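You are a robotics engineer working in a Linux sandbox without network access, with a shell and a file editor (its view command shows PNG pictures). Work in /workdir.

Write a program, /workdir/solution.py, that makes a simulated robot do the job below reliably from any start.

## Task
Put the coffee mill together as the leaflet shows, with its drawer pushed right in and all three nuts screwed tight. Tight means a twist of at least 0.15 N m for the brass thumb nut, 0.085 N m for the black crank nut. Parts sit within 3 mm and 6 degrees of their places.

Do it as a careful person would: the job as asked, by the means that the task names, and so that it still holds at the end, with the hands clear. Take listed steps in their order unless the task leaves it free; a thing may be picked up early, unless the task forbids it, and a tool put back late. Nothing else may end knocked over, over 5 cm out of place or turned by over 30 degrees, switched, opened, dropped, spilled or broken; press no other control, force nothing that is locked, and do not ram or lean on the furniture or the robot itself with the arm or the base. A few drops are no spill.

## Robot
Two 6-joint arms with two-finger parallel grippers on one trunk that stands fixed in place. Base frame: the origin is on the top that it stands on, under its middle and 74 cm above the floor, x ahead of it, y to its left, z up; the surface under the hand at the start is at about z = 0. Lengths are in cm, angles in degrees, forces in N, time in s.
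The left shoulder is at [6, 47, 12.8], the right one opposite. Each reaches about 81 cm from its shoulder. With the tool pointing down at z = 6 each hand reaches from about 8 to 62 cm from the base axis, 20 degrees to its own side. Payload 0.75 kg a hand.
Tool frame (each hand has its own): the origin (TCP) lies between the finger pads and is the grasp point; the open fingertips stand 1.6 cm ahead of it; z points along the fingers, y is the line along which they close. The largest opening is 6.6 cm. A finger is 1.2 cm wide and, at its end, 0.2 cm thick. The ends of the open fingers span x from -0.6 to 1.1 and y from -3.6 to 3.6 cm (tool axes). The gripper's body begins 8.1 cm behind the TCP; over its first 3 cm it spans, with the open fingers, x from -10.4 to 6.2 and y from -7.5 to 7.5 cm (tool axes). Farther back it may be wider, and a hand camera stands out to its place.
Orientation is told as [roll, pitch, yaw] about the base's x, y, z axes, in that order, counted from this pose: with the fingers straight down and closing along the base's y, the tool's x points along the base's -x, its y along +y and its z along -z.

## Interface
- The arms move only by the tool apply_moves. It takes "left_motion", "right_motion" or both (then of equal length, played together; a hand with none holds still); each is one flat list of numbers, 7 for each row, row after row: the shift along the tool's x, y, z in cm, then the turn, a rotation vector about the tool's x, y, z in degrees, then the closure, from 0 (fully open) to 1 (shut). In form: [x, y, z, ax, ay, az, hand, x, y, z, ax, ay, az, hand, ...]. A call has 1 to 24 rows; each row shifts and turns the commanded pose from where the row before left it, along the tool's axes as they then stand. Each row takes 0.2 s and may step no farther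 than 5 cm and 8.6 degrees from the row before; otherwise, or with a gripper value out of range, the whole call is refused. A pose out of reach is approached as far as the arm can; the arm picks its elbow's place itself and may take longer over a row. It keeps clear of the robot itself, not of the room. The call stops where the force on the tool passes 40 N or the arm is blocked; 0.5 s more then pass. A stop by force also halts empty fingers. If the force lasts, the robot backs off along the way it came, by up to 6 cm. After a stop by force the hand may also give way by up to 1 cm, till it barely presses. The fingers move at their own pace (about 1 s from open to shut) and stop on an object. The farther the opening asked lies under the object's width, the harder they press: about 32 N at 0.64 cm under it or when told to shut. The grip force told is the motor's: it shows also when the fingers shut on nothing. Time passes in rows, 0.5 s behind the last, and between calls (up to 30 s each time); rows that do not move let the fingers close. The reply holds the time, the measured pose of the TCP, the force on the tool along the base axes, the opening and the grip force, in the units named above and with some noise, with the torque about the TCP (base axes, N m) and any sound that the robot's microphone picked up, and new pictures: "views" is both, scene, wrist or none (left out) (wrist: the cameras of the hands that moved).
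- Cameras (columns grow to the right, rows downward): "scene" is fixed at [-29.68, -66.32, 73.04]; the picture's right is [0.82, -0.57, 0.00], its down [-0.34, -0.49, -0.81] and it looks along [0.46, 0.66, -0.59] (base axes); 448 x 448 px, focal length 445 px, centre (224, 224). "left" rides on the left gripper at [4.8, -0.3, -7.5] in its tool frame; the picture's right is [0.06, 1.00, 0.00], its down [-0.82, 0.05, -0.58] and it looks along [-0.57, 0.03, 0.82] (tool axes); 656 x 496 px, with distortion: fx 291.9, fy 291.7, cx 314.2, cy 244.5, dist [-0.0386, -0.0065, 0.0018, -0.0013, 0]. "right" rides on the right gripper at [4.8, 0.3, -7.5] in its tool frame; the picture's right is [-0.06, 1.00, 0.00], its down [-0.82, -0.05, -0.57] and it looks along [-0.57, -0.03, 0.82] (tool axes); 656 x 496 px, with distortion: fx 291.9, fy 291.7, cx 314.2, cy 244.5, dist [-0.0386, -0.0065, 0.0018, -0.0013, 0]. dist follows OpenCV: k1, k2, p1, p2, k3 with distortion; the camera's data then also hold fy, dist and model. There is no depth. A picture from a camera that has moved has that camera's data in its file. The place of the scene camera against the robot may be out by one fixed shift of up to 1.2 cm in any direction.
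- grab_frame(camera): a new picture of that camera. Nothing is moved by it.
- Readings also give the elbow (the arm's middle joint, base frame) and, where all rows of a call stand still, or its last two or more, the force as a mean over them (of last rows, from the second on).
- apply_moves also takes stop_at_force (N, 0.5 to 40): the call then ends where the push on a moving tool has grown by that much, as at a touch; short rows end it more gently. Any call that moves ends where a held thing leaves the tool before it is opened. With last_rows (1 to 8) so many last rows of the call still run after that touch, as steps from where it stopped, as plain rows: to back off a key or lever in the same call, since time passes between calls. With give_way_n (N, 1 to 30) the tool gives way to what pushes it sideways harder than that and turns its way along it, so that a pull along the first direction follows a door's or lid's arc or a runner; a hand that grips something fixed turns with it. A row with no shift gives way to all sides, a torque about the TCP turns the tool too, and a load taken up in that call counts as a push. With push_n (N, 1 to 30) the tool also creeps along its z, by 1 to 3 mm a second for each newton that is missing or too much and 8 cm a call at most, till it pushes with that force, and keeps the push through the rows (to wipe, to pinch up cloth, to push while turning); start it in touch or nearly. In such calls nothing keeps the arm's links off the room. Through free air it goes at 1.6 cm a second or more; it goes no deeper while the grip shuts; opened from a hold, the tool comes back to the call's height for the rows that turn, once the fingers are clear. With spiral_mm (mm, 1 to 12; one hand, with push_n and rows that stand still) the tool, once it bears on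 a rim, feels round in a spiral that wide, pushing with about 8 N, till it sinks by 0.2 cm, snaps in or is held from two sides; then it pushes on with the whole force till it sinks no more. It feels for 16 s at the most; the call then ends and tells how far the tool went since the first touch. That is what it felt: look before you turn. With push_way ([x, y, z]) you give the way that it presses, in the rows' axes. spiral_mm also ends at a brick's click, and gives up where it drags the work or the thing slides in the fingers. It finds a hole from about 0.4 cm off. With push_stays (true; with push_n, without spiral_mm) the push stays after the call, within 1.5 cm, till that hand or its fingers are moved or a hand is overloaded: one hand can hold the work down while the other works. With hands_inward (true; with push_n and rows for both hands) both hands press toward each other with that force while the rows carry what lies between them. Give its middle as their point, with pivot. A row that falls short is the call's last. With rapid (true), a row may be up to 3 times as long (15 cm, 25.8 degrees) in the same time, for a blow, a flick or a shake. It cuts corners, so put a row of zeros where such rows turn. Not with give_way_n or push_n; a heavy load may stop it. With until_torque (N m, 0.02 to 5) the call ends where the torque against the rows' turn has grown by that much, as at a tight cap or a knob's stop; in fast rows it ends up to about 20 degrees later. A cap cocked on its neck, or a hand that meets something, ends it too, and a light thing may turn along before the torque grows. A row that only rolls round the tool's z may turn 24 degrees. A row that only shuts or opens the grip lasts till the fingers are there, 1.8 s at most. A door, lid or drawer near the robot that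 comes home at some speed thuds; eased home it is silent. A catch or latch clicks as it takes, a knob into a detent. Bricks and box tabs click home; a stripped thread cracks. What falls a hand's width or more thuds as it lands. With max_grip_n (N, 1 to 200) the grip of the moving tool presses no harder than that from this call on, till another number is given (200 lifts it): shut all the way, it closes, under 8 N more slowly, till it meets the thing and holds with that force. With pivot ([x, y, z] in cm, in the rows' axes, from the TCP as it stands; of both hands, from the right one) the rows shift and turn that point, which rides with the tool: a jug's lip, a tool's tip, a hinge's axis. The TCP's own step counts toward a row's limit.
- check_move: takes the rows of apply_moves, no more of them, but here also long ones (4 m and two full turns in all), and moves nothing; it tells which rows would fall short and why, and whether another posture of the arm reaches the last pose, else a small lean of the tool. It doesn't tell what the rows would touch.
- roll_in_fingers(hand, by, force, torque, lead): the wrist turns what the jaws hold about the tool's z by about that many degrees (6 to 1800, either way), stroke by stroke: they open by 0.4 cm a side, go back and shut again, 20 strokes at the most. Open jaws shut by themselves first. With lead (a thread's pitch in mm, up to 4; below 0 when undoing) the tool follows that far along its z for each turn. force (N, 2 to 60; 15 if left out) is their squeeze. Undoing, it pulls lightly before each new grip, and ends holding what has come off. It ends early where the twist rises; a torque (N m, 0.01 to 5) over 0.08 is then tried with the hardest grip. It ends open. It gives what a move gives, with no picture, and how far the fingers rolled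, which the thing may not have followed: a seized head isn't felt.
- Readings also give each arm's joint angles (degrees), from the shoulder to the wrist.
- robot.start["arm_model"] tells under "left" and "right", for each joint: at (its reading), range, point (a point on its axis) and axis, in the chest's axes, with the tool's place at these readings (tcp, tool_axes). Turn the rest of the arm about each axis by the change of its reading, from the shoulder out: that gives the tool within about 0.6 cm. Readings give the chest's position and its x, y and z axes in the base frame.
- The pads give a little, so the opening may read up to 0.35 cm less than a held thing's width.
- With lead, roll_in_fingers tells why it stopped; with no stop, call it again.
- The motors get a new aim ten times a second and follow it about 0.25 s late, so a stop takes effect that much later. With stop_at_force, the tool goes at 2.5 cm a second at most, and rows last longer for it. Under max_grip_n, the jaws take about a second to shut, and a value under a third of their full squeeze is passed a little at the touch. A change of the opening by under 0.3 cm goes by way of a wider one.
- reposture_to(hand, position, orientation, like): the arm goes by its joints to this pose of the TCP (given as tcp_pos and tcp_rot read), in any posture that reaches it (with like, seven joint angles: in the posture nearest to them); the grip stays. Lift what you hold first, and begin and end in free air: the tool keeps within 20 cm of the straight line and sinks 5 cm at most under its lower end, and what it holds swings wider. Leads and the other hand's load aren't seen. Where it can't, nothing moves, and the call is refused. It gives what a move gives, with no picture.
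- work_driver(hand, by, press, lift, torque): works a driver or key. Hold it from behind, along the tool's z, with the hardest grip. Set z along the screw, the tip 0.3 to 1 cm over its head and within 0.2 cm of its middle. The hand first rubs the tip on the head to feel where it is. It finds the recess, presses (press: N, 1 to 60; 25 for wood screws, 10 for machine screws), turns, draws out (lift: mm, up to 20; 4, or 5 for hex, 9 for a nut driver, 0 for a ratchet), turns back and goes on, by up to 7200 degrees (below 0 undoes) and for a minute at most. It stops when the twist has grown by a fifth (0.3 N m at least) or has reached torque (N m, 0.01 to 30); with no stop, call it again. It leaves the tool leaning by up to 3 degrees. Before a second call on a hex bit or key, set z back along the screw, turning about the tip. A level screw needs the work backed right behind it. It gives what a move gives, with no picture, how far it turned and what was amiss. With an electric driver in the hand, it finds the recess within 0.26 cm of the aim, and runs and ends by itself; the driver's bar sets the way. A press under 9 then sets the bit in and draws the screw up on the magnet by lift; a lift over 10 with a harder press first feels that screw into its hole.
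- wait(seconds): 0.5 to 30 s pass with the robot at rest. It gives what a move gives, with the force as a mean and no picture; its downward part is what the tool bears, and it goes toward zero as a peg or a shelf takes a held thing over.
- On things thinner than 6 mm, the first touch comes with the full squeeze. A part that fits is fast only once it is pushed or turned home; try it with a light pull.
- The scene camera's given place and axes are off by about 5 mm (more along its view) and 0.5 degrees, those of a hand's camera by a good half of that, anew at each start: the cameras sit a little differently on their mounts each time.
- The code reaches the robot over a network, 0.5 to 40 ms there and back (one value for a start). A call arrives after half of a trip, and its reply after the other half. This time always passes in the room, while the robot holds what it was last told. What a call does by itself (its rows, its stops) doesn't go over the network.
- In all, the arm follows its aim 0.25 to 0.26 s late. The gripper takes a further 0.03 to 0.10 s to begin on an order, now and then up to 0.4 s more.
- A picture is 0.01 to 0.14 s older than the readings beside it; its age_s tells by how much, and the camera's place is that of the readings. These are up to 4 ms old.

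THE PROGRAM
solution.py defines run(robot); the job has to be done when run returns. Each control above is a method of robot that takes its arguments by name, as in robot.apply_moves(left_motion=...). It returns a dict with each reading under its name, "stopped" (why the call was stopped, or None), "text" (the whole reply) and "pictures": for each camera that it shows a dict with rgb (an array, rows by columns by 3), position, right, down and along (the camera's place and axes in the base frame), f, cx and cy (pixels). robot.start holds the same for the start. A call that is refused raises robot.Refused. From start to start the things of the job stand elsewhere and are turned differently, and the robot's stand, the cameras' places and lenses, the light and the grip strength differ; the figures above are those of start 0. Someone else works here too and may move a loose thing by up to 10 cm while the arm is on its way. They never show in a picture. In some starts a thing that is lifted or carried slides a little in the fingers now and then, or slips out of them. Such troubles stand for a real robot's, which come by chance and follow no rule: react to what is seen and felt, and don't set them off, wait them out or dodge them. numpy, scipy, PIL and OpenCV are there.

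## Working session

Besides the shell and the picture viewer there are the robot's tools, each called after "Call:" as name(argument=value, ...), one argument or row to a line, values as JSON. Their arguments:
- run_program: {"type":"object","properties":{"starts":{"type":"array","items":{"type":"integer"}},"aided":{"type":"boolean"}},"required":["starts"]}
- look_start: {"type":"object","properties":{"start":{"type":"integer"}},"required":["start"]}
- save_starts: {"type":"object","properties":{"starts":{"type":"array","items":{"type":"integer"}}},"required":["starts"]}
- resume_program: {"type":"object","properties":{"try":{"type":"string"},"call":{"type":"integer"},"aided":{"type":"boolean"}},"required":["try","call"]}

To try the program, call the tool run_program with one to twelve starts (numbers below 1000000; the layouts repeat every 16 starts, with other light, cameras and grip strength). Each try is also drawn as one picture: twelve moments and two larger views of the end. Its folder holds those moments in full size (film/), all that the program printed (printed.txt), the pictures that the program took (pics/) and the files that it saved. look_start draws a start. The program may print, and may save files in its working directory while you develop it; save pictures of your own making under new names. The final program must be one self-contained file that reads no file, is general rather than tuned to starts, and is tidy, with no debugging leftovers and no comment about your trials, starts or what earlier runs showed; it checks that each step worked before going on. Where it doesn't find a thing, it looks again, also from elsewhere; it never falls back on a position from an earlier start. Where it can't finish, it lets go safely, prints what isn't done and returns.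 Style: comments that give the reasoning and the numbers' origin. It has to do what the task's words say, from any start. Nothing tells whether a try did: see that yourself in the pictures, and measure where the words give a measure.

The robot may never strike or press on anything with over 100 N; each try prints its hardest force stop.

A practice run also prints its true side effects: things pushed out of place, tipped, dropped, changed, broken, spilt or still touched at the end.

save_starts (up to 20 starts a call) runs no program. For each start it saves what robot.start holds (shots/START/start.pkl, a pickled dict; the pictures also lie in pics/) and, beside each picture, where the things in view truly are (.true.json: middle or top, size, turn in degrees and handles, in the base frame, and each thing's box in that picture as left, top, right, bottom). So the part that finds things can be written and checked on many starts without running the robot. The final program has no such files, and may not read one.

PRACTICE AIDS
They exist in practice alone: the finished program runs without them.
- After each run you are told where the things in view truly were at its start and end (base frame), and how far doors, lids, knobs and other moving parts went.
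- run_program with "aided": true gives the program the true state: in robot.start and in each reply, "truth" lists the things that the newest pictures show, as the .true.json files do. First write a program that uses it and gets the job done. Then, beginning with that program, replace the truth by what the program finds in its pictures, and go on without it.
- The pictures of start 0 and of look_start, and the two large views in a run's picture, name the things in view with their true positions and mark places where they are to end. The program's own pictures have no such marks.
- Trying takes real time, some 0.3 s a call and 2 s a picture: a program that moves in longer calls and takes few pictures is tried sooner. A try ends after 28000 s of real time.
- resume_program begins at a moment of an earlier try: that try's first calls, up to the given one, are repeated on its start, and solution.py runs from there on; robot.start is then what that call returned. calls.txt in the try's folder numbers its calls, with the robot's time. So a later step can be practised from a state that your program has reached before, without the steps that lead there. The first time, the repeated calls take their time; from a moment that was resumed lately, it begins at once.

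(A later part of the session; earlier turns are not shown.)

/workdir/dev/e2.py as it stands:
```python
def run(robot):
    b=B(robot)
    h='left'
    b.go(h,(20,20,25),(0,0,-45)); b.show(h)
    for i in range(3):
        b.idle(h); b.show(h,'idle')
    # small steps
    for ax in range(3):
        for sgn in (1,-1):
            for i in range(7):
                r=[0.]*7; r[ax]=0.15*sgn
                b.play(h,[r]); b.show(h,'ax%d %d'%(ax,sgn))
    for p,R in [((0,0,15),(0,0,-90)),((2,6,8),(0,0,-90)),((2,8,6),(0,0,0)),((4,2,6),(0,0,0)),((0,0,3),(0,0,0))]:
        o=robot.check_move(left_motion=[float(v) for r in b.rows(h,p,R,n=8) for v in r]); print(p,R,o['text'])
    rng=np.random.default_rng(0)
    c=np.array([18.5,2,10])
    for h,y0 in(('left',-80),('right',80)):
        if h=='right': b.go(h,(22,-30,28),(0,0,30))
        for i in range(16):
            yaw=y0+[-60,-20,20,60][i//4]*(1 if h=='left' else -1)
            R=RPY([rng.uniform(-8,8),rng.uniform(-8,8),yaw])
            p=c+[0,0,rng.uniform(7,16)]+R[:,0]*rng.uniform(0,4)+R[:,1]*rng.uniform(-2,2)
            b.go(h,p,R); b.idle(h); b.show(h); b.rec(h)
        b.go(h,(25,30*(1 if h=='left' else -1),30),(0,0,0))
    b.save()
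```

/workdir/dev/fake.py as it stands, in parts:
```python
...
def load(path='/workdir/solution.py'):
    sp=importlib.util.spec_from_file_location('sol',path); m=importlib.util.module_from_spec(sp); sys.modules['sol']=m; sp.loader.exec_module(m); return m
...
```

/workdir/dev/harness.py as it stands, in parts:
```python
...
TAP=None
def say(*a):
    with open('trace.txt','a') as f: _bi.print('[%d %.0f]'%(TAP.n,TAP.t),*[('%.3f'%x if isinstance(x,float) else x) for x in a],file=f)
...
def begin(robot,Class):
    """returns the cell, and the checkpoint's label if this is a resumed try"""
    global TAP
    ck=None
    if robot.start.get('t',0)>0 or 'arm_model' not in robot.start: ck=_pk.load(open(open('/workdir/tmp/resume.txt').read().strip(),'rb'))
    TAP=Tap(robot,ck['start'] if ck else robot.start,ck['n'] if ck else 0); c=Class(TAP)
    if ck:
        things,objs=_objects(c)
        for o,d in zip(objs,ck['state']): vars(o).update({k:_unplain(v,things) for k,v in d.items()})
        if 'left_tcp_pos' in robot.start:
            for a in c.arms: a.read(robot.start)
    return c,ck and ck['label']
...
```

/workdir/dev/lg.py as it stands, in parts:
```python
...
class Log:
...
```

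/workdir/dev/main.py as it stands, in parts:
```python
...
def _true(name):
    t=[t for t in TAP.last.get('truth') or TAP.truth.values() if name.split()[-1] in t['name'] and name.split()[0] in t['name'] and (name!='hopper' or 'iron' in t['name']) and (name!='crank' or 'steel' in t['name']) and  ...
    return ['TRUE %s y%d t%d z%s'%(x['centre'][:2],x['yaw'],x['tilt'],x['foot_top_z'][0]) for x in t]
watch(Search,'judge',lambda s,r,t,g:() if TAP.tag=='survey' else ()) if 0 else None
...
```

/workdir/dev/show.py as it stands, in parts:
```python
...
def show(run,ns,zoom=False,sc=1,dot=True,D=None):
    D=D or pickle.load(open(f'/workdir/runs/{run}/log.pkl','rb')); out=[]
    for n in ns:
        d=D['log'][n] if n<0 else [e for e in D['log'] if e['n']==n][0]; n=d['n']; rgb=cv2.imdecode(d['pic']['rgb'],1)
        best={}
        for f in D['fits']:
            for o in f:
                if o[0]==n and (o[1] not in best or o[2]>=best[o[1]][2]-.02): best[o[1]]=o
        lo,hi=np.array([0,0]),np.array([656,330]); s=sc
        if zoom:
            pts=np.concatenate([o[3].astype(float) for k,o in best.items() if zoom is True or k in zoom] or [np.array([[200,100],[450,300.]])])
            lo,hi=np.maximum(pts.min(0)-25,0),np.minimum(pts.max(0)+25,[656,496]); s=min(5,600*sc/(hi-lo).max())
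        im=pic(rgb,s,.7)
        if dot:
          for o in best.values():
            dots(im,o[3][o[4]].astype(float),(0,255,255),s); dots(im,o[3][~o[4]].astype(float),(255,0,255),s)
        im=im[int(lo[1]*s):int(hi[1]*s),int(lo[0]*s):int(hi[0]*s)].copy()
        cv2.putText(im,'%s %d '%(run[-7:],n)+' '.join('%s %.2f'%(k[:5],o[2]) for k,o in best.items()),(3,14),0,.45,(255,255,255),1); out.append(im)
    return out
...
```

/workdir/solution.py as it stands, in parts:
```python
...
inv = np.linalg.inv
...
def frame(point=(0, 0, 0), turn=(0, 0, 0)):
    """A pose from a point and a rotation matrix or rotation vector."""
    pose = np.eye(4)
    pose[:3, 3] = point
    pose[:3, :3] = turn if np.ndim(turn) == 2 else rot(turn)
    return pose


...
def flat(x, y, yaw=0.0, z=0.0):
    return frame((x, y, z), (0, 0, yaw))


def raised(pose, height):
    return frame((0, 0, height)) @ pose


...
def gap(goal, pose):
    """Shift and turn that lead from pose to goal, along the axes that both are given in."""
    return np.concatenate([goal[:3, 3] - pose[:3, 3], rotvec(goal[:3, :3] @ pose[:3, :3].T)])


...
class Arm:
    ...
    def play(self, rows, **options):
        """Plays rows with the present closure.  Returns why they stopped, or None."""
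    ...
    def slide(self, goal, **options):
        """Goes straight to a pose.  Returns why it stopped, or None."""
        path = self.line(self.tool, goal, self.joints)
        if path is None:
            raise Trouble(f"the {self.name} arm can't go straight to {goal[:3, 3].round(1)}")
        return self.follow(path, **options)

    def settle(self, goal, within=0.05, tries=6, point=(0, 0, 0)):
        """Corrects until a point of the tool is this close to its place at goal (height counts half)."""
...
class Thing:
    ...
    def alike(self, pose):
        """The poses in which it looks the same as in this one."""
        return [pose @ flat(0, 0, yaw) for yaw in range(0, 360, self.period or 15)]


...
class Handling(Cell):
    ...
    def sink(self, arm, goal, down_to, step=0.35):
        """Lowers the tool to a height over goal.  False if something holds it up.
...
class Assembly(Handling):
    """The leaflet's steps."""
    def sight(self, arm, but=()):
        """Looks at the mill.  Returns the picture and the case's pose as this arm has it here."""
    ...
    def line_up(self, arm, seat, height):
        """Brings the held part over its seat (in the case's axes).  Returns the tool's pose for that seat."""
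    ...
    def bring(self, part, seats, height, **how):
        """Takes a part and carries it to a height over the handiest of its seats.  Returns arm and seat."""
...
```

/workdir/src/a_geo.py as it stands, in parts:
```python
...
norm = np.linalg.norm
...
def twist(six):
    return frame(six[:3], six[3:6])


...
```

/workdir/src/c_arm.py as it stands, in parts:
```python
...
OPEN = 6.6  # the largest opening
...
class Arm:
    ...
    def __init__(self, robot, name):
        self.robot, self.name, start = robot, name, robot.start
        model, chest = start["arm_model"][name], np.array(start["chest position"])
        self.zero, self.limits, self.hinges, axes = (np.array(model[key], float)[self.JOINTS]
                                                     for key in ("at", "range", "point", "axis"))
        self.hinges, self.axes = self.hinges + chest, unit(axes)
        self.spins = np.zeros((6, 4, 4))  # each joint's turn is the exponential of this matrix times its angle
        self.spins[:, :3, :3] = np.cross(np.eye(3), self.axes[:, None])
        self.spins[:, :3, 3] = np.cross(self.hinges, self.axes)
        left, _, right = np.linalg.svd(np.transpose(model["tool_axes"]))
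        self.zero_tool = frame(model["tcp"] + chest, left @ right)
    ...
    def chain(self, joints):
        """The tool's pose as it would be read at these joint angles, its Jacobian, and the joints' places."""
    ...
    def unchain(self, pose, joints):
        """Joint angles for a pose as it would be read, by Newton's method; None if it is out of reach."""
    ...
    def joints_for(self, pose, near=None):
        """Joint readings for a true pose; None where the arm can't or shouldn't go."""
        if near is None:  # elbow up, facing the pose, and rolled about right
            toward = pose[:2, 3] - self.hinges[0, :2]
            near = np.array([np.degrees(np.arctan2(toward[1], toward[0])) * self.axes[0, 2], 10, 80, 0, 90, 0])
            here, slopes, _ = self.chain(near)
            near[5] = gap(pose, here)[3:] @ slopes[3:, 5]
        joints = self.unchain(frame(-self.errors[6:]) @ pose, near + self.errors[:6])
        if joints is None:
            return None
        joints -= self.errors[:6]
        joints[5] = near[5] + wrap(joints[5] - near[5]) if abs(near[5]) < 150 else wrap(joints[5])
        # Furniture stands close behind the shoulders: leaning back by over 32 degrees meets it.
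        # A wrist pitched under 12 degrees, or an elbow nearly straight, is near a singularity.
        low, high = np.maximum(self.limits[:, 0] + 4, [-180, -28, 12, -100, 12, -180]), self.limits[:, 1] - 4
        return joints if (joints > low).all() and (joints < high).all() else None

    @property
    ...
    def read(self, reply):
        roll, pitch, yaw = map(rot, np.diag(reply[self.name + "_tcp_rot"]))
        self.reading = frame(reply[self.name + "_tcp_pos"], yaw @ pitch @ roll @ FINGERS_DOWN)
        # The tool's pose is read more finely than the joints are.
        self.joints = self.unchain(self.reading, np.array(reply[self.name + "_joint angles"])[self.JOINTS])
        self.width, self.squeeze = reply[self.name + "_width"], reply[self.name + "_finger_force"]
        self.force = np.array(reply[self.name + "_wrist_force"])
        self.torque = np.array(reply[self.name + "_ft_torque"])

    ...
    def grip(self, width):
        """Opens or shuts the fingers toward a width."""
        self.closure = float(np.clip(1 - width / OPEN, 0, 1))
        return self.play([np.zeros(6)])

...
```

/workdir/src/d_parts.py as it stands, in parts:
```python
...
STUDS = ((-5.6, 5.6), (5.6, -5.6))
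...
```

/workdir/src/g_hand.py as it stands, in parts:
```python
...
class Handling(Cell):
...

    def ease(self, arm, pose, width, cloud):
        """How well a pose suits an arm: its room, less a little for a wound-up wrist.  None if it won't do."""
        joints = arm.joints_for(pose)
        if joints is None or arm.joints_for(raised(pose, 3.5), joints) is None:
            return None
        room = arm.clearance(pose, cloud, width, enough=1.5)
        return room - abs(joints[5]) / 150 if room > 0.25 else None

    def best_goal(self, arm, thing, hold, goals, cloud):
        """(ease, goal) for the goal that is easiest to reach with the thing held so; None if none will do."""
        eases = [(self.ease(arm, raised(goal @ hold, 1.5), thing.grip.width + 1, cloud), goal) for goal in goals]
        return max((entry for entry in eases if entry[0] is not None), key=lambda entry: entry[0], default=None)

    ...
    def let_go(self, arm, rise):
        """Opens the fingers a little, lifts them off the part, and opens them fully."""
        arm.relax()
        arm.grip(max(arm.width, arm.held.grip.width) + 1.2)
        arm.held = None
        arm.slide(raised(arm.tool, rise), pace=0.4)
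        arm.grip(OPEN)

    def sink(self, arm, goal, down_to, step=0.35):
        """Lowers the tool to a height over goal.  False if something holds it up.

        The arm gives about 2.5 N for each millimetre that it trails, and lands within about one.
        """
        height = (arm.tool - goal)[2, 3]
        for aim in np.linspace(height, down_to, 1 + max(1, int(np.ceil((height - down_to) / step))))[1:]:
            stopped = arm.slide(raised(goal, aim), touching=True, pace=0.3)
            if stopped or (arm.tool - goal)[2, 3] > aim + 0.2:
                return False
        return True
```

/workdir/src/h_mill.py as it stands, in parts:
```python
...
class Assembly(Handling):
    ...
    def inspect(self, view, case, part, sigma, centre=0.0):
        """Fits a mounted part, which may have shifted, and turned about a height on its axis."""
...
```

```bash
cd /workdir; cat > dev/calls.py <<'E'
"""calls.py run a b [name]"""
import sys,pickle,numpy as np
np.set_printoptions(precision=2,suppress=True,linewidth=200)
run=sys.argv[1]; run=run if '_' in run else run.replace('s','_start')
D=pickle.load(open(f'/workdir/runs/{run}/log.pkl','rb'))
for n,name,tag,k,o in D['calls']:
    if int(sys.argv[2])<=n<=int(sys.argv[3]):
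        h='left' if 'left_motion' in k or k.get('hand')=='left' or k.get('camera')=='left' else 'right'
        T=[(t['centre'],t['tilt'],t['foot_top_z'][0]) for t in o.get('truth') or [] if len(sys.argv)>4 and sys.argv[4] in t['name']]
        print(n,name[:5],len(k.get(h+'_motion',()))//7,np.array(o.get(h+'_tcp_pos',[])),np.array(o.get(h+'_wrist_force',[])).round(),np.array(o.get(h+'_ft_torque',[])),o.get(h+'_width'),*T,o.get('stopped') or '')
E
python dev/calls.py 014s0 139 178 'ring burr'; python - <<'E'
import pickle
D=pickle.load(open('/workdir/runs/014_start0/log.pkl','rb'))
o=[c for c in D['calls'] if c[0]==256][0][4]; print(o.keys()); print(o['text'][:1500])
print([t for t in [c for c in D['calls'] if c[0]==248][0][4]['truth'] if 'thumb' in t['name'] or 'case' in t['name']])
E
```

```text
139 apply 3 [19.38  2.27 13.41] [ 1. -2.  3.] [0.3  0.04 0.04] 4.61 ([18.7, 1.9, 11.6], 1, 10.5) 
140 grab_ 0 [] [] [] None ([18.7, 1.9, 11.6], 1, 10.5) 
141 apply 2 [19.33  2.38 12.99] [  4. -17.   0.] [0.23 0.16 0.03] 4.61 ([18.6, 2.0, 11.2], 1, 10.1) 
142 apply 2 [19.34  2.42 12.97] [  3. -11.  -2.] [-0.01  0.09  0.  ] 4.61 ([18.6, 2.0, 11.2], 0, 10.0) 
143 apply 2 [19.35  2.4  13.16] [ 1. -0. -8.] [-0.22 -0.04  0.02] 4.61 ([18.6, 2.0, 11.4], 0, 10.3) 
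144 apply 2 [19.33  2.4  13.16] [-3. 13. -4.] [-0.32  0.01  0.01] 4.61 ([18.6, 2.0, 11.4], 0, 10.2) 
145 apply 2 [19.33  2.39 13.17] [-2. 12. -4.] [-0.34 -0.01 -0.01] 4.61 ([18.6, 2.0, 11.4], 0, 10.2) 
146 apply 2 [19.33  2.38 13.17] [-3. 11. -4.] [-0.29  0.01  0.  ] 4.61 ([18.6, 2.0, 11.4], 0, 10.3) 
147 apply 2 [19.28  2.3  12.93] [0. 1. 2.] [0.09 0.   0.01] 4.61 ([18.6, 1.9, 11.1], 0, 10.0) 
148 apply 2 [19.31  2.29 12.85] [ 1. -2.  7.] [0.18 0.01 0.01] 4.61 ([18.6, 1.9, 11.0], 0, 9.9) 
149 apply 2 [19.23  2.38 12.66] [-1. -1.  9.] [ 0.35 -0.07  0.04] 4.6 ([18.5, 1.9, 10.9], 4, 9.6) 
150 apply 12 [19.22  2.34 12.74] [  2. -11.   0.] [ 0.35 -0.01  0.01] 4.61 ([18.5, 1.9, 10.9], 4, 9.7) 
151 apply 12 [19.19  2.4  12.61] [  1. -11.   0.] [0.31 0.19 0.03] 4.61 ([18.5, 1.9, 10.8], 5, 9.5) 
152 apply 12 [19.21  2.43 12.57] [  3. -13.   3.] [0.34 0.04 0.06] 4.61 ([18.5, 2.0, 10.8], 5, 9.5) 
153 apply 2 [19.34  2.32 13.24] [ 0. -0. -8.] [-0.34  0.06  0.01] 4.61 ([18.7, 1.9, 11.5], 5, 10.1) 
154 grab_ 0 [] [] [] None ([18.7, 1.9, 11.5], 5, 10.1) 
155 apply 2 [19.38  2.27 13.14] [-3. 15. -5.] [-0.34 -0.04  0.01] 4.61 ([18.6, 2.0, 11.3], 1, 10.2) 
156 apply 2 [19.47  2.19 13.17] [-4. 13. -4.] [-0.2   0.03  0.02] 4.61 ([18.7, 1.9, 11.3], 1, 10.2) 
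157 apply 2 [19.43  2.17 13.05] [  4. -13.  -0.] [ 0.2  -0.06  0.  ] 4.61 ([18.7, 1.9, 11.2], 1, 10.1) 
158 apply 2 [19.36  2.32 13.08] [-2.  6. -6.] [-0.28 -0.17 -0.06] 4.6 ([18.6, 2.0, 11.3], 0, 10.1) 
159 apply 2 [19.4   2.24 13.1 ] [ 2. -4. -2.] [0.22 0.17 0.01] 4.6 ([18.7, 1.9, 11.3], 1, 10.1) 
160 apply 2 [19.36  2.21 13.11] [ 1. -4. -1.] [-0.07 -0.13 -0.03] 4.6 ([18.6, 1.9, 11.3], 1, 10.1) 
161 grab_ 0 [] [] [] None ([18.6, 1.9, 11.3], 1, 10.1) 
162 apply 2 [19.42  2.35 13.15] [-4. 15. -5.] [-0.29  0.04 -0.01] 4.6 ([18.7, 2.1, 11.3], 1, 10.2) 
163 apply 2 [19.34  2.28 13.13] [-3. 10. -2.] [ 0.32 -0.04  0.04] 4.6 ([18.6, 2.0, 11.3], 1, 10.2) 
164 apply 2 [19.34  2.24 13.13] [-2.  9. -2.] [ 0.27  0.18 -0.01] 4.6 ([18.6, 2.0, 11.3], 0, 10.2) 
165 apply 2 [19.36  2.22 13.11] [ 0.  0. -2.] [-0.04 -0.15 -0.06] 4.6 ([18.6, 2.0, 11.3], 0, 10.2) 
166 apply 2 [19.36  2.25 13.11] [  4. -12.   0.] [0.05 0.09 0.02] 4.6 ([18.6, 2.0, 11.3], 0, 10.2) 
167 apply 2 [19.36  2.26 13.12] [-2.  8. -4.] [-0.25 -0.2  -0.02] 4.6 ([18.6, 2.0, 11.3], 1, 10.2) 
168 apply 2 [19.35  2.19 12.91] [ 3. -7.  3.] [ 0.33 -0.01 -0.02] 4.6 ([18.6, 1.9, 11.1], 0, 10.0) 
169 apply 2 [19.29  2.21 12.78] [ 0. -3.  9.] [ 0.32 -0.04  0.04] 4.61 ([18.6, 1.9, 11.0], 1, 9.8) 
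170 apply 2 [19.25  2.33 12.53] [ 1. -3. 10.] [ 0.31 -0.04  0.01] 4.59 ([18.5, 2.0, 10.7], 6, 9.4) 
171 apply 2 [19.23  2.36 12.05] [-0.  1.  6.] [ 0.39  0.04 -0.01] 4.59 ([18.5, 2.0, 10.2], 7, 8.8) 
172 apply 2 [19.26  2.32 11.71] [-1. -1.  9.] [0.52 0.07 0.02] 4.59 ([18.5, 2.0, 9.9], 6, 8.5) 
173 apply 2 [19.26  2.31 11.69] [-2.  4.  8.] [0.46 0.08 0.05] 4.59 ([18.5, 2.0, 9.9], 5, 8.5) 
174 apply 2 [19.25  2.3  11.69] [-4. 11. -5.] [-0.24 -0.14 -0.02] 4.59 ([18.5, 2.0, 9.9], 5, 8.6) 
175 apply 1 [19.26  2.29 11.7 ] [-3. 10. -3.] [-0.18 -0.15  0.  ] 5.99 ([18.5, 2.0, 9.7], 0, 8.6) 
176 apply 5 [19.25  2.24 15.12] [ 0. -0. -6.] [-0.26 -0.16 -0.03] 5.99 ([18.5, 2.0, 9.7], 0, 8.6) 
177 apply 1 [19.26  2.25 15.25] [-0.  1. -7.] [-0.3   0.01 -0.02] 6.56 ([18.5, 2.0, 9.7], 0, 8.6) 
178 grab_ 0 [] [] [] None ([18.5, 2.0, 9.7], 0, 8.6) 
dict_keys(['stopped', 'text', 't', 'left_tcp_pos', 'left_tcp_rot', 'left_wrist_force', 'left_mean force', 'left_ft_torque', 'left_width', 'left_finger_force', 'left_joint angles', 'left_elbow', 'right_tcp_pos', 'right_tcp_rot', 'right_wrist_force', 'right_mean force', 'right_ft_torque', 'right_width', 'right_finger_force', 'right_joint angles', 'right_elbow', 'chest position', 'chest axes', 'heard', 'fingers rolled', 'strokes', 'truth'])
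t: 283.1
left_tcp_pos: [29.13, 41.52, 20.76]
left_tcp_rot: [0.3, 1.7, -10.8]
left_wrist_force: [1.0, 0.1, -0.2]
left_mean force: [1.02, -0.58, -0.01]
left_ft_torque: [0.02, 0.04, 0.0]
left_width: 6.62
left_finger_force: 0.0
left_joint angles: [13.5, -21.7, 0.0, 115.8, -0.2, 87.7, 2.6]
left_elbow: [0.81, 48.44, 42.72]
right_tcp_pos: [12.73, 7.51, 15.24]
right_tcp_rot: [-0.5, -0.7, -92.5]
right_wrist_force: [0.2, -5.4, -0.1]
right_mean force: [-0.99, -6.05, -0.43]
right_ft_torque: [-0.13, 0.02, 0.0]
right_width: 0.0
right_finger_force: 25.3
right_joint angles: [82.8, 46.2, 0.0, 32.4, 0.4, 102.1, 175.3]
right_elbow: [9.21, -21.36, 28.92]
chest position: [-0.0, -0.01, 12.81]
chest axes: [[1.0, 0.0, 0.0], [0.0, 1.0, 0.0], [0.0, 0.0, 1.0]]
heard: thud
fingers rolled: 190.0
strokes: 2
stopped: the grip shut on nothing
[{'name': 'brass thumb nut', 'centre': [12.9, 7.7, 14.2], 'size': [2.1, 2.1, 2.6], 'yaw': -46.0, 'tilt': 1, 'foot_top_z': [12.8, 15.5]}, {'name': 'brass thumb nut', 'centre': [-2.2, -17.1, 1.3], 'size': [2.1, 2.1, 2.6], 'yaw': -64.0, 'tilt': 0, 'foot_top_z': [0.0, 2.7]}, {'name': 'cherry mill case', 'centre': [18.5, 2.0, 5.9], 'size': [15.0, 15.0, 11.7], 'yaw': -90.0, 'tilt': 0, 'foot_top_z': [0.0, 11.7]}]
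```

```bash
cd /workdir; cat > dev/x1.py <<'E'

def _exp(c):
    part=c.burr; seat=flat(0,0,-90,8.6)
    arm,seat=c.bring(part,part.alike(seat),10.9)
    goal=c.line_up(arm,seat,10.2); c.sink(arm,goal,2.0,2.5)
    for off,sp in (((0,0),5),((.2,0),5),((0,-.2),5),((-.2,0),5),((0,.2),5),((.2,.2),8),((-.15,-.15),3)):
        _,case=c.sight(arm); goal=frame((*off,0))@case@seat@inv(arm.grasp)
        arm.settle(raised(goal,1.95),.08,3); arm.slide(raised(goal,1.6))
        say('before',off,gap(arm.tool,goal),*_true('ring burr')); t=TAP.t
        arm.play([np.zeros(6)]*3,push_n=5,spiral_mm=sp)
        say('after','%.0f s'%(TAP.t-t),gap(arm.tool,goal),arm.force.round(),*_true('ring burr'),*_true('case'),[l for l in arm.reply['text'].splitlines() if not l.startswith(('left','right','chest','t:'))])
        arm.lead*=0
        arm.slide(raised(arm.tool,2.2-(arm.tool-goal)[2,3]),pace=.3)
_steps=Assembly.steps
Assembly.steps=lambda c:_steps(c)[:2]+[('exp',lambda:_exp(c))]
E
cat > dev/mk.sh <<'E'
#!/bin/sh
# usage: mk.sh 'json config' [checkpoint] [experiment file]
cd /workdir; cat src/[a-z]_*.py dev/harness.py dev/main.py $3 > solution.py; echo "$1" > tmp/dev.json; [ -n "$2" ] && echo /workdir/runs/$2 > tmp/resume.txt; python -m py_compile solution.py
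E
dev/mk.sh '{}' 014_start0/ck_107.pkl dev/x1.py
```

```text
(no output)
```

Call:
resume_program(
  try="014_start0",
  call=107,
  aided=true,
)

```text
start 0: the program ran to its end; ended at 255 s after 75 calls; force stops 0; side effects: mill ring is still touched; picture: runs/015_start0/film.png
truly, at the start (base frame, cm): small grounds drawer middle [9.1, 15.6, 2.4], turned -88.0 degrees; steel burr spindle middle [1.5, 29.5, 6.6], turned -79.0 degrees; grey ring burr middle [12.3, 27.6, 1.1], turned -86.0 degrees; green iron hopper middle [27.8, 21.8, 2.0], turned -92.0 degrees; white bearing bush middle [14.3, -25.2, 1.0], turned -126.0 degrees; brass hopper cover middle [23.4, -15.8, 0.6], turned -102.0 degrees; black notched collar middle [18.8, -30.9, 0.5], turned -74.0 degrees; balanced steel crank middle [13.9, -15.5, 1.6], turned -98.0 degrees; brass thumb nut middle [8.4, -8.2, 1.3], turned -90.0 degrees; brass thumb nut middle [-2.2, -17.1, 1.3], turned -64.0 degrees; black crank nut middle [2.6, -12.1, 1.0], turned -107.0 degrees; leaflet middle [41.2, -26.6, 13.3], turned -93.0 degrees
truly, at the end (base frame, cm): small grounds drawer middle [9.1, 15.6, 2.4], turned -88.0 degrees; steel burr spindle middle [18.6, 2.0, 12.2], turned 24.0 degrees; grey ring burr middle [18.5, 2.0, 11.3], turned -89.0 degrees; green iron hopper middle [27.8, 21.8, 2.0], turned -92.0 degrees; white bearing bush middle [14.3, -25.2, 1.0], turned -126.0 degrees; brass hopper cover middle [23.4, -15.8, 0.6], turned -102.0 degrees; black notched collar middle [18.8, -30.9, 0.5], turned -74.0 degrees; balanced steel crank middle [13.9, -15.5, 1.6], turned -98.0 degrees; brass thumb nut middle [8.4, -8.2, 1.3], turned -90.0 degrees; brass thumb nut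 middle [-2.2, -17.1, 1.3], turned -64.0 degrees; black crank nut middle [2.6, -12.1, 1.0], turned -107.0 degrees; cherry mill case middle [18.5, 2.0, 5.9], turned -90.0 degrees; leaflet middle [41.2, -26.6, 13.3], turned -93.0 degrees; beech spindle block middle [1.5, 29.5, 0.9], turned -79.0 degrees
exp 255;
```

```bash
cd /workdir; grep 'before\|after\|STOP\|Error\|Trouble' runs/015_start0/trace.txt | cut -c1-330
```

```text
[140 146] before (0, 0) [-0.07  0.11  1.45  0.2   0.05  0.02] TRUE [18.4, 2.1] y-83 t1 z9.9
[141 164] after 18 s [-0.03  0.06  0.09 -0.84  0.13  1.47] [-4.  9.  2.] TRUE [18.4, 2.1] y-84 t0 z8.6 TRUE [18.5, 2.0] y-90 t0 z0.0 ['the left tool went since the first touch: [0.01, -0.02, 0.0]']
[147 170] before (0.2, 0) [-0.    0.    1.52  0.02  0.05  0.07] TRUE [18.7, 1.9] y-86 t1 z10.0
[148 174] STOP stopped in row 3 (left hand): it sank and bears again, or is held from two sides; the commanded pose is now the measured one
[148 174] after 4 s [-0.16  0.16  0.16 -1.65 -0.37 -0.13] [ 2. -5.  3.] TRUE [18.5, 2.0] y-87 t1 z8.6 TRUE [18.5, 2.0] y-90 t0 z0.0 ['the left tool went since the first touch: [-0.15, 0.13, -1.33]', 'stopped in row 3 (left hand): it sank and bears again, or is held from two sides; the commanded pose is now the measured one']
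[154 179] before (0, -0.2) [ 0.02 -0.03  1.52 -0.02 -0.1   0.2 ] TRUE [18.6, 1.7] y-86 t1 z10.0
[155 189] STOP stopped in row 3 (left hand): it sank and bears again, or is held from two sides; the commanded pose is now the measured one
[155 189] after 10 s [-0.05  0.4   0.22 -2.12 -0.51  0.36] [ 1. -6.  3.] TRUE [18.5, 2.0] y-87 t3 z8.6 TRUE [18.5, 2.0] y-90 t0 z0.0 ['the left tool went since the first touch: [-0.06, 0.3, -1.2]', 'stopped in row 3 (left hand): it sank and bears again, or is held from two sides; the commanded pose is now the measured one']
[159 192] before (-0.2, 0) [-0.02 -0.09  1.66 -0.36  0.1   0.04] TRUE [18.3, 1.8] y-87 t1 z10.1
[160 199] STOP stopped in row 3 (left hand): it sank and bears again, or is held from two sides; the commanded pose is now the measured one
[160 199] after 7 s [ 0.23  0.18  0.21 -1.44  1.12  0.53] [ 2. -4.  1.] TRUE [18.5, 2.0] y-86 t2 z8.6 TRUE [18.5, 2.0] y-90 t0 z0.0 ['the left tool went since the first touch: [0.24, 0.28, -1.29]', 'stopped in row 3 (left hand): it sank and bears again, or is held from two sides; the commanded pose is now the measured one']
[166 204] before (0, 0.2) [ 0.04 -0.09  1.65 -0.19  0.06  0.04] TRUE [18.6, 2.0] y-86 t2 z10.0
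[167 223] after 18 s [ 0.01 -0.09  0.25 -1.63  0.44 -2.63] [-5.  1. 15.] TRUE [18.5, 2.0] y-89 t2 z8.7 TRUE [18.5, 2.0] y-90 t0 z0.0 ['the left tool went since the first touch: [0.01, -0.07, -0.03]']
[173 228] before (0.2, 0.2) [ 0.33  0.12  1.4   0.1  -0.29  0.21] TRUE [19.1, 2.2] y-87 t2 z9.9
[174 245] after 17 s [-0.13  0.1   1.3  -1.87 -0.75 -0.34] [  2. -13.  14.] TRUE [18.7, 2.1] y-88 t3 z9.7 TRUE [18.5, 2.0] y-90 t0 z0.0 ['the left tool went since the first touch: [-0.46, -0.02, -0.12]']
[180 250] before (-0.15, -0.15) [ 0.14  0.09  1.37  0.05 -0.01  0.36] TRUE [18.5, 1.9] y-88 t1 z9.8
[181 254] STOP stopped in row 3 (left hand): it sank and bears again, or is held from two sides; the commanded pose is now the measured one
[181 254] after 3 s [ 0.12  0.18  0.31 -0.62  0.03 -0.02] [ 1. -6.  2.] TRUE [18.5, 1.9] y-89 t1 z8.8 TRUE [18.5, 2.0] y-90 t0 z0.0 ['the left tool went since the first touch: [-0.01, 0.02, -1.0]', 'stopped in row 3 (left hand): it sank and bears again, or is held from two sides; the commanded pose is now the measured one']
```

```bash
cd /workdir; cat > dev/t24.py <<'E'
from lg import *
def table(run,h):
    L=Log(run); a=L.arms[h]; out=[]; prev=None
    for n,name,tag,k,o in L.calls:
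        if h+'_tcp_pos' not in o: continue
        a.read(o); q=a.joints; J=a.chain(q)[1]
        tau=J[:3].T@a.force/100*180/np.pi+J[3:].T@a.torque
        if prev is not None and h+'_motion' in k and set(k)=={h+'_motion'} and not o['stopped']:
            R=np.reshape(k[h+'_motion'],(-1,7)); T=a.chain(prev[0])[0]; qq=prev[0]
            for r in R: T=T@twist(r); qq=a.unchain(T,qq)
            out.append(np.r_[n,qq-prev[0],q-prev[0],tau,prev[1],norm(a.reading[:2,3]-a.hinges[0,:2]),q])
        prev=q,tau
    return np.array(out)
if __name__=='__main__':
  for run,h in (('014_start0','left'),('015_start0','left'),('014_start0','right'),('013_start1','left'),('013_start2','left'),('013_start4','left'),('013_start1','right'),('013_start2','right'),('013_start4','right')):
    t=table(run,h); da,dq,tau,t0=t[:,1:7],t[:,7:13],t[:,13:19],t[:,19:25]; small=np.abs(da).max(1)<2.5
    print(run,h,len(t),small.sum())
    if small.sum()>8:
        k=[np.polyfit((da-dq)[small,j],(tau-t0)[small,j],1)[0] for j in range(6)]; print(' k',np.array(k),'res deg',np.array([np.std((tau-t0)[small,j]/k[j]-(da-dq)[small,j]) for j in range(6)]))
    for sg in (1,-1): print('  slip',sg,np.array([np.median(tau[sg*dq[:,j]>.3,j]) if (sg*dq[:,j]>.3).any() else 0 for j in range(6)]),np.array([np.std(tau[sg*dq[:,j]>.3,j]) if (sg*dq[:,j]>.3).any() else 0 for j in range(6)]))
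E
cd dev; python t24.py
```

```text
014_start0 left 130 110
 k [-0.6  -0.99 -5.06 -0.29  1.19 -0.06] res deg [0.63 1.69 0.43 0.68 1.48 0.71]
  slip 1 [-0.05 -0.73 -2.41  0.06  0.28  0.  ] [0.15 1.34 1.45 0.16 1.67 0.03]
  slip -1 [-0.02  0.44  1.8   0.07 -1.05  0.02] [0.18 1.33 2.28 0.16 1.56 0.03]
015_start0 left 51 33
 k [-1.15 -0.58 -6.82 -0.46  1.64 -0.04] res deg [0.33 4.03 0.28 0.43 1.6  1.06]
  slip 1 [ 0.09  0.26 -4.1  -0.15 -0.22 -0.03] [0.27 1.23 1.71 0.07 2.14 0.02]
  slip -1 [ 0.09 -0.02  2.2   0.06 -2.38  0.  ] [0.44 0.82 2.54 0.26 1.65 0.03]
014_start0 right 16 11
 k [ 0.95  1.73 -6.04 -0.24  3.72 -0.05] res deg [0.2  1.34 0.55 0.27 1.19 0.65]
  slip 1 [-0.    0.79 -1.63  0.04  3.15 -0.02] [0.   2.2  1.61 0.   1.81 0.03]
  slip -1 [ 0.28  0.42  3.21 -0.11 -0.16 -0.  ] [0.   2.16 2.46 0.   2.28 0.04]
013_start1 left 15 0
  slip 1 [-0.18  0.66 -2.9  -0.01 -0.37 -0.02] [0.28 0.48 0.66 0.09 1.29 0.02]
  slip -1 [-0.01 -0.06  2.89  0.07 -0.97  0.  ] [0.17 0.82 0.81 0.13 2.12 0.02]
013_start2 left 11 0
  slip 1 [-0.03  0.85 -2.81 -0.02 -0.35 -0.01] [0.19 0.7  0.86 0.07 1.58 0.03]
  slip -1 [ 0.08 -0.15  3.29  0.    0.05  0.02] [0.12 0.31 0.49 0.1  2.06 0.02]
013_start4 left 11 0
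  slip 1 [-0.09  0.56 -2.15  0.04 -0.13 -0.02] [0.15 0.45 0.94 0.08 1.31 0.02]
  slip -1 [ 0.06 -0.07  2.87 -0.   -0.02  0.01] [0.12 0.51 0.54 0.08 1.67 0.02]
013_start1 right 10 0
  slip 1 [-0.33  0.79 -2.65 -0.04 -1.92 -0.02] [0.22 0.74 0.16 0.15 1.7  0.04]
  slip -1 [ 0.06  0.11  2.93 -0.11 -1.21  0.03] [0.15 0.12 2.97 0.19 2.09 0.03]
013_start2 right 10 0
  slip 1 [ 0.18  0.54 -2.9   0.05 -1.76 -0.  ] [0.17 0.47 0.47 0.1  1.67 0.02]
  slip -1 [ 0.07 -0.1   3.01  0.06 -1.14  0.01] [0.13 0.12 2.69 0.16 2.11 0.02]
013_start4 right 10 0
  slip 1 [-0.21  0.61 -2.84 -0.04 -1.95 -0.01] [0.24 0.64 0.59 0.05 1.79 0.02]
  slip -1 [ 0.1  -0.14  2.77 -0.12 -1.26  0.02] [0.07 0.4  2.95 0.1  2.11 0.03]
```

```bash
cd /workdir/dev; sed -i 's|        tau=J\[:3\].T@a.force/100\*180/np.pi+J\[3:\].T@a.torque|        P,_,pl=a.chain(q); ax=J[3:].T; tau=np.r_[(np.cross(ax[:3],(pl[4] if sys.argv[1]=="w" else P[:3,3])-pl[:3])@a.force)/100,ax[3:]@a.torque]|' t24.py; python t24.py w | head -12;  python t24.py t | head -8
```

```text
014_start0 left 130 110
 k [-0.54 -3.05 -3.   -0.15 -0.76 -0.06] res deg [0.69 0.29 0.33 0.86 0.36 0.71]
  slip 1 [-0.05 -0.6  -0.98 -0.1  -0.3   0.  ] [0.06 1.72 0.75 0.04 0.18 0.03]
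  slip -1 [0.01 2.87 1.92 0.1  0.32 0.02] [0.17 1.68 0.93 0.09 0.12 0.03]
015_start0 left 51 33
 k [-1.24 -2.59 -3.1  -0.44 -0.86 -0.04] res deg [0.3  0.36 0.31 0.2  0.29 1.06]
  slip 1 [-0.1  -0.91 -0.89 -0.09 -0.29 -0.03] [0.2  1.56 0.47 0.02 0.18 0.02]
  slip -1 [0.07 3.36 2.   0.08 0.3  0.  ] [0.5  0.67 0.93 0.11 0.11 0.03]
014_start0 right 16 11
 k [ 0.88 -2.4  -1.04 -0.09 -0.37 -0.04] res deg [0.19 0.24 0.8  0.69 0.48 0.67]
  slip 1 [-0.04 -1.57 -1.28 -0.08 -0.19 -0.02] [0.   0.44 0.67 0.   0.13 0.03]
  slip -1 [ 0.36  3.18  0.51 -0.08  0.23 -0.  ] [0.   0.49 1.08 0.   0.06 0.04]
014_start0 left 130 110
 k [-0.64 -0.93 -5.57 -0.15 -0.76 -0.06] res deg [0.6  2.09 0.42 0.86 0.36 0.71]
  slip 1 [-0.09 -0.9  -2.74 -0.1  -0.3   0.  ] [0.16 1.57 1.52 0.04 0.18 0.03]
  slip -1 [-0.02  0.12  2.15  0.1   0.32  0.02] [0.2  1.6  2.43 0.09 0.12 0.03]
015_start0 left 51 33
 k [-1.14 -0.48 -7.21 -0.44 -0.86 -0.04] res deg [0.34 5.39 0.28 0.2  0.29 1.06]
  slip 1 [ 0.06  0.5  -4.19 -0.09 -0.29 -0.03] [0.28 1.48 1.75 0.02 0.18 0.02]
  slip -1 [ 0.08 -0.33  2.43  0.08  0.3   0.  ] [0.44 1.08 2.69 0.11 0.11 0.03]
```

```bash
cd /workdir; python - <<'E'
import pickle,numpy as np
D=pickle.load(open('/workdir/runs/014_start0/log.pkl','rb'))
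print(D['start']['arm_model']['right']['range'])
for c in D['calls']:
    if c[0] in (255,256): print(c[4]['right_joint angles'])
p='src/c_arm.py'; s=open(p).read()
s=s.replace("""        return joints if (joints > low).all() and (joints < high).all() else None
""","""        return joints if (joints > np.minimum(low, near - 0.3)).all() and (joints < np.maximum(high, near + 0.3)).all() else None
""")
s=s.replace("""            near[5] = gap(pose, here)[3:] @ slopes[3:, 5]
""","""            near[5] = np.clip(gap(pose, here)[3:] @ slopes[3:, 5], -145, 145)
""")
open(p,'w').write(s)
p='src/g_hand.py'; s=open(p).read()
old=s[s.index("    def sink("):]
new='''    def sink(self, arm, goal, down_to, step=0.3):
        """Lowers the tool to a height over goal.  False if something holds it up.

        The arm presses with about 2.5 N for each millimetre that it trails more than in free air.
        """
        height = aim = (arm.tool - goal)[2, 3]
        trail = 0.1
        while height > down_to + 0.08:
            before, drop = height, np.clip(height - down_to, 0.15, step)
            aim -= drop
            stopped = arm.slide(raised(goal, aim), touching=True, pace=0.3)
            height = (arm.tool - goal)[2, 3]
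            if before - height > 0.7 * drop:
                trail = min(height - aim, 0.25)
            elif stopped or height - aim > trail + 0.22:
                return False
        return True


'''
s=s.replace(old,new)
s=s.replace("def ease(self, arm, pose, width, cloud):","def ease(self, arm, pose, width, cloud, roll=0):").replace("abs(joints[5]) / 150","abs(joints[5] - roll) / 150")
s=s.replace("""        eases = [(self.ease(arm, raised(goal @ hold, 1.5), thing.grip.width + 1, cloud), goal) for goal in goals]""","""        roll = -130 if thing in (self.crank_nut, *self.thumb_nuts) else 0  # a nut needs a long first stroke
        eases = [(self.ease(arm, raised(goal @ hold, 1.5), thing.grip.width + 1, cloud, roll), goal) for goal in goals]""")
open(p,'w').write(s)
E
cat > dev/x1.py <<'E'

def _nut():
    return [(t['centre'],t['foot_top_z'][0],t['yaw'],t['tilt']) for t in TAP.last['truth'] if 'thumb' in t['name'] and t['centre'][2]>5]
def _txt(r): return [l for l in r['text'].splitlines() if not l.startswith(('left','right','chest','t:'))]
def _exp(c,k):
    nut=c.thumb_nuts[k]; seat=flat(*STUDS[k],0,10.42); gate=1.3
    arm,seat=c.bring(nut,nut.alike(seat),gate+1.5,leans=(0,))
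    for off in ((.25,0),(0,0)) if k==0 else ((0,0),):
        goal=frame((*off,0))@c.line_up(arm,seat,gate+.5)
        c.sink(arm,goal,0,.25); say('sunk',off,gap(arm.tool,goal),arm.force.round(),_nut(),arm.joints)
        if off[0]: arm.slide(raised(goal,gate+.6))
    for i in range(3):
        arm.play([np.array([0,0,1/180,0,0,20.])]*4); say('rolled',gap(arm.tool,goal)[:3],arm.force.round(),arm.torque,_nut(),arm.width,_txt(arm.reply))
    for _ in range(4):
        reply=c.robot.roll_in_fingers(hand=arm.name,by=1800 if _ or k else 360,force=15,torque=.25,lead=1.0); arm.read(reply)
        say('RIF',gap(arm.tool,goal)[:3],arm.force.round(),arm.torque,_nut(),arm.width,arm.joints[5],_txt(reply))
        if reply['stopped']: break
    c.mounted[nut]=seat; arm.closure=1-arm.width/OPEN; arm.lead*=0
    c.let_go(arm,3.5); view,case=c.sight(arm); c.inspect(view,case,nut,[0.04,0.04,0.4,1,1,2])
_steps=Assembly.steps
Assembly.steps=lambda c:_steps(c)[:4]+[('first thumb nut',lambda:_exp(c,0)),('second thumb nut',lambda:_exp(c,1))]
E
dev/mk.sh '{}' 014_start0/ck_231.pkl dev/x1.py
```

```text
[[-175.0, 175.0], [-104.0, 70.0], [0.0, 0.0], [2.0, 178.0], [-175.0, 175.0], [-105.0, 126.0], [-175.0, 175.0]]
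[82.9, 46.4, 0.0, 32.9, -0.3, 101.0, -38.3]
[82.8, 46.2, 0.0, 32.4, 0.4, 102.1, 175.3]
```

Call:
resume_program(
  try="014_start0",
  call=231,
  aided=true,
)

```text
start 0: the program ran to its end; ended at 469 s after 108 calls; force stops 0; side effects: none; picture: runs/016_start0/film.png
truly, at the start (base frame, cm): small grounds drawer middle [9.1, 15.6, 2.4], turned -88.0 degrees; steel burr spindle middle [1.5, 29.5, 6.6], turned -79.0 degrees; grey ring burr middle [12.3, 27.6, 1.1], turned -86.0 degrees; green iron hopper middle [27.8, 21.8, 2.0], turned -92.0 degrees; white bearing bush middle [14.3, -25.2, 1.0], turned -126.0 degrees; brass hopper cover middle [23.4, -15.8, 0.6], turned -102.0 degrees; black notched collar middle [18.8, -30.9, 0.5], turned -74.0 degrees; balanced steel crank middle [13.9, -15.5, 1.6], turned -98.0 degrees; brass thumb nut middle [8.4, -8.2, 1.3], turned -90.0 degrees; brass thumb nut middle [-2.2, -17.1, 1.3], turned -64.0 degrees; black crank nut middle [2.6, -12.1, 1.0], turned -107.0 degrees; leaflet middle [41.2, -26.6, 13.3], turned -93.0 degrees
truly, at the end (base frame, cm): small grounds drawer middle [9.1, 15.6, 2.4], turned -88.0 degrees; steel burr spindle middle [18.5, 1.9, 12.2], turned 25.0 degrees; grey ring burr middle [18.4, 2.0, 10.4], turned -90.0 degrees; green iron hopper middle [18.5, 2.1, 12.5], turned 135.0 degrees; white bearing bush middle [14.3, -25.2, 1.0], turned -126.0 degrees; brass hopper cover middle [23.4, -15.8, 0.6], turned -102.0 degrees; black notched collar middle [18.8, -30.9, 0.5], turned -74.0 degrees; balanced steel crank middle [13.9, -15.5, 1.6], turned -98.0 degrees; brass thumb nut middle [12.8, 7.5, 12.4], turned 144.0 degrees; brass thumb nut middle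 [24.1, -3.6, 12.4], turned 159.0 degrees; black crank nut middle [2.6, -12.1, 1.0], turned -107.0 degrees; cherry mill case middle [18.5, 2.0, 5.9], turned -90.0 degrees; leaflet middle [41.2, -26.6, 13.3], turned -93.0 degrees; beech spindle block middle [1.5, 29.5, 0.9], turned -79.0 degrees
first thumb nut 334; second thumb nut 469;
```

```bash
cd /workdir; grep 'sunk\|rolled\|RIF\|STOP\|Error\|Trouble\|inspect' runs/016_start0/trace.txt | cut -c1-330
```

```text
[263 276] sunk (0.25, 0) [ 0.03  0.01  1.33  0.15 -0.08  0.23] [ 3. 28.  5.] [([13.1, 7.6, 13.7], 12.3, 26.0, 2)] [  83.53   43.46   37.24   -2.35   97.26 -112.88]
[286 299] sunk (0, 0) [ 0.05  0.06  0.45  0.54 -0.23  0.01] [ 2. 18. 12.] [([12.9, 7.6, 12.8], 11.5, 26.0, 2)] [  83.84   42.21   41.24   -2.56   93.92 -111.98]
[287 301] rolled [ 0.   -0.07  0.06] [  0. -10.  -5.] [ 0.15 -0.01  0.06] [([12.9, 7.6, 12.4], 11.1, -54.0, 0)] 1.970 []
[288 302] rolled [-0.12 -0.02  0.02] [ 1. 12.  3.] [-0.42 -0.19 -0.02] [([12.9, 7.6, 12.4], 11.1, -134.0, 0)] 1.930 []
[289 303] rolled [-0.14  0.09  0.03] [-0. -1. -4.] [-0.41  0.3  -0.02] [([12.9, 7.6, 12.4], 11.1, 146.0, 0)] 1.980 []
[290 328] STOP the arm has no room for the strokes
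[290 328] RIF [-0.08 -0.1   0.21] [ 0. -2. -1.] [ 0.12 -0.14  0.03] [([12.8, 7.5, 12.4], 11.1, 144.0, 0)] 1.990 165.813 ['fingers rolled: 3.0', 'strokes: 3', 'stopped: the arm has no room for the strokes']
[295 334] inspect  -> fit 0.71/135 [-0.   -0.    0.49 -0.31 -0.4   0.18] thumb nut (-5.60 5.60 10.91 y120.2 t0.5) TRUE [12.8, 7.5] y144 t0 z11.1 TRUE [-2.2, -17.1] y-64 t0 z0.0
[329 372] sunk (0, 0) [ 0.09  0.03  1.47  0.22 -0.13  0.  ] [0. 0. 2.] [([12.8, 7.5, 12.4], 11.1, 144.0, 0), ([24.2, -3.5, 13.8], 12.4, -21.0, 1)] [ 68.29  23.53  71.46  -1.67  84.91 -83.31]
[330 373] rolled [0.02 0.03 1.29] [ 0. -1.  1.] [-0.06 -0.02  0.01] [([12.8, 7.5, 12.4], 11.1, 144.0, 0), ([24.0, -3.6, 13.6], 12.2, -102.0, 1)] 1.930 []
[331 374] rolled [-0.02  0.05  1.2 ] [-0.  0.  1.] [ 0.07  0.01 -0.02] [([12.8, 7.5, 12.4], 11.1, 144.0, 0), ([23.9, -3.4, 13.5], 12.2, 179.0, 2)] 1.930 []
[332 376] rolled [-0.03  0.08  1.16] [-0. -2.  1.] [ 0.18  0.   -0.02] [([12.8, 7.5, 12.4], 11.1, 144.0, 0), ([24.0, -3.3, 13.5], 12.1, 98.0, 1)] 1.930 []
[333 436] RIF [0.04 0.07 1.41] [4. 9. 3.] [-0.25  0.    0.  ] [([12.8, 7.5, 12.4], 11.1, 144.0, 0), ([24.1, -3.6, 12.6], 11.3, -128.0, 1)] 5.140 145.510 ['fingers rolled: 230.0', 'strokes: 6']
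[334 464] STOP the grip shut on nothing
[334 464] RIF [0.18 0.06 1.49] [-1. -2. -1.] [ 0.07 -0.09 -0.01] [([12.8, 7.5, 12.4], 11.1, 144.0, 0), ([24.1, -3.6, 12.4], 11.1, 159.0, 0)] 0.000 84.722 ['fingers rolled: 60.0', 'strokes: 1', 'stopped: the grip shut on nothing']
[339 469] inspect  -> fit 0.73/126 [-0.08 -0.08  0.47 -0.15 -1.98 -0.15] thumb nut (5.60 -5.71 10.89 y44.9 t2.0) TRUE [12.8, 7.5] y144 t0 z11.1 TRUE [24.1, -3.6] y159 t0 z11.1
```

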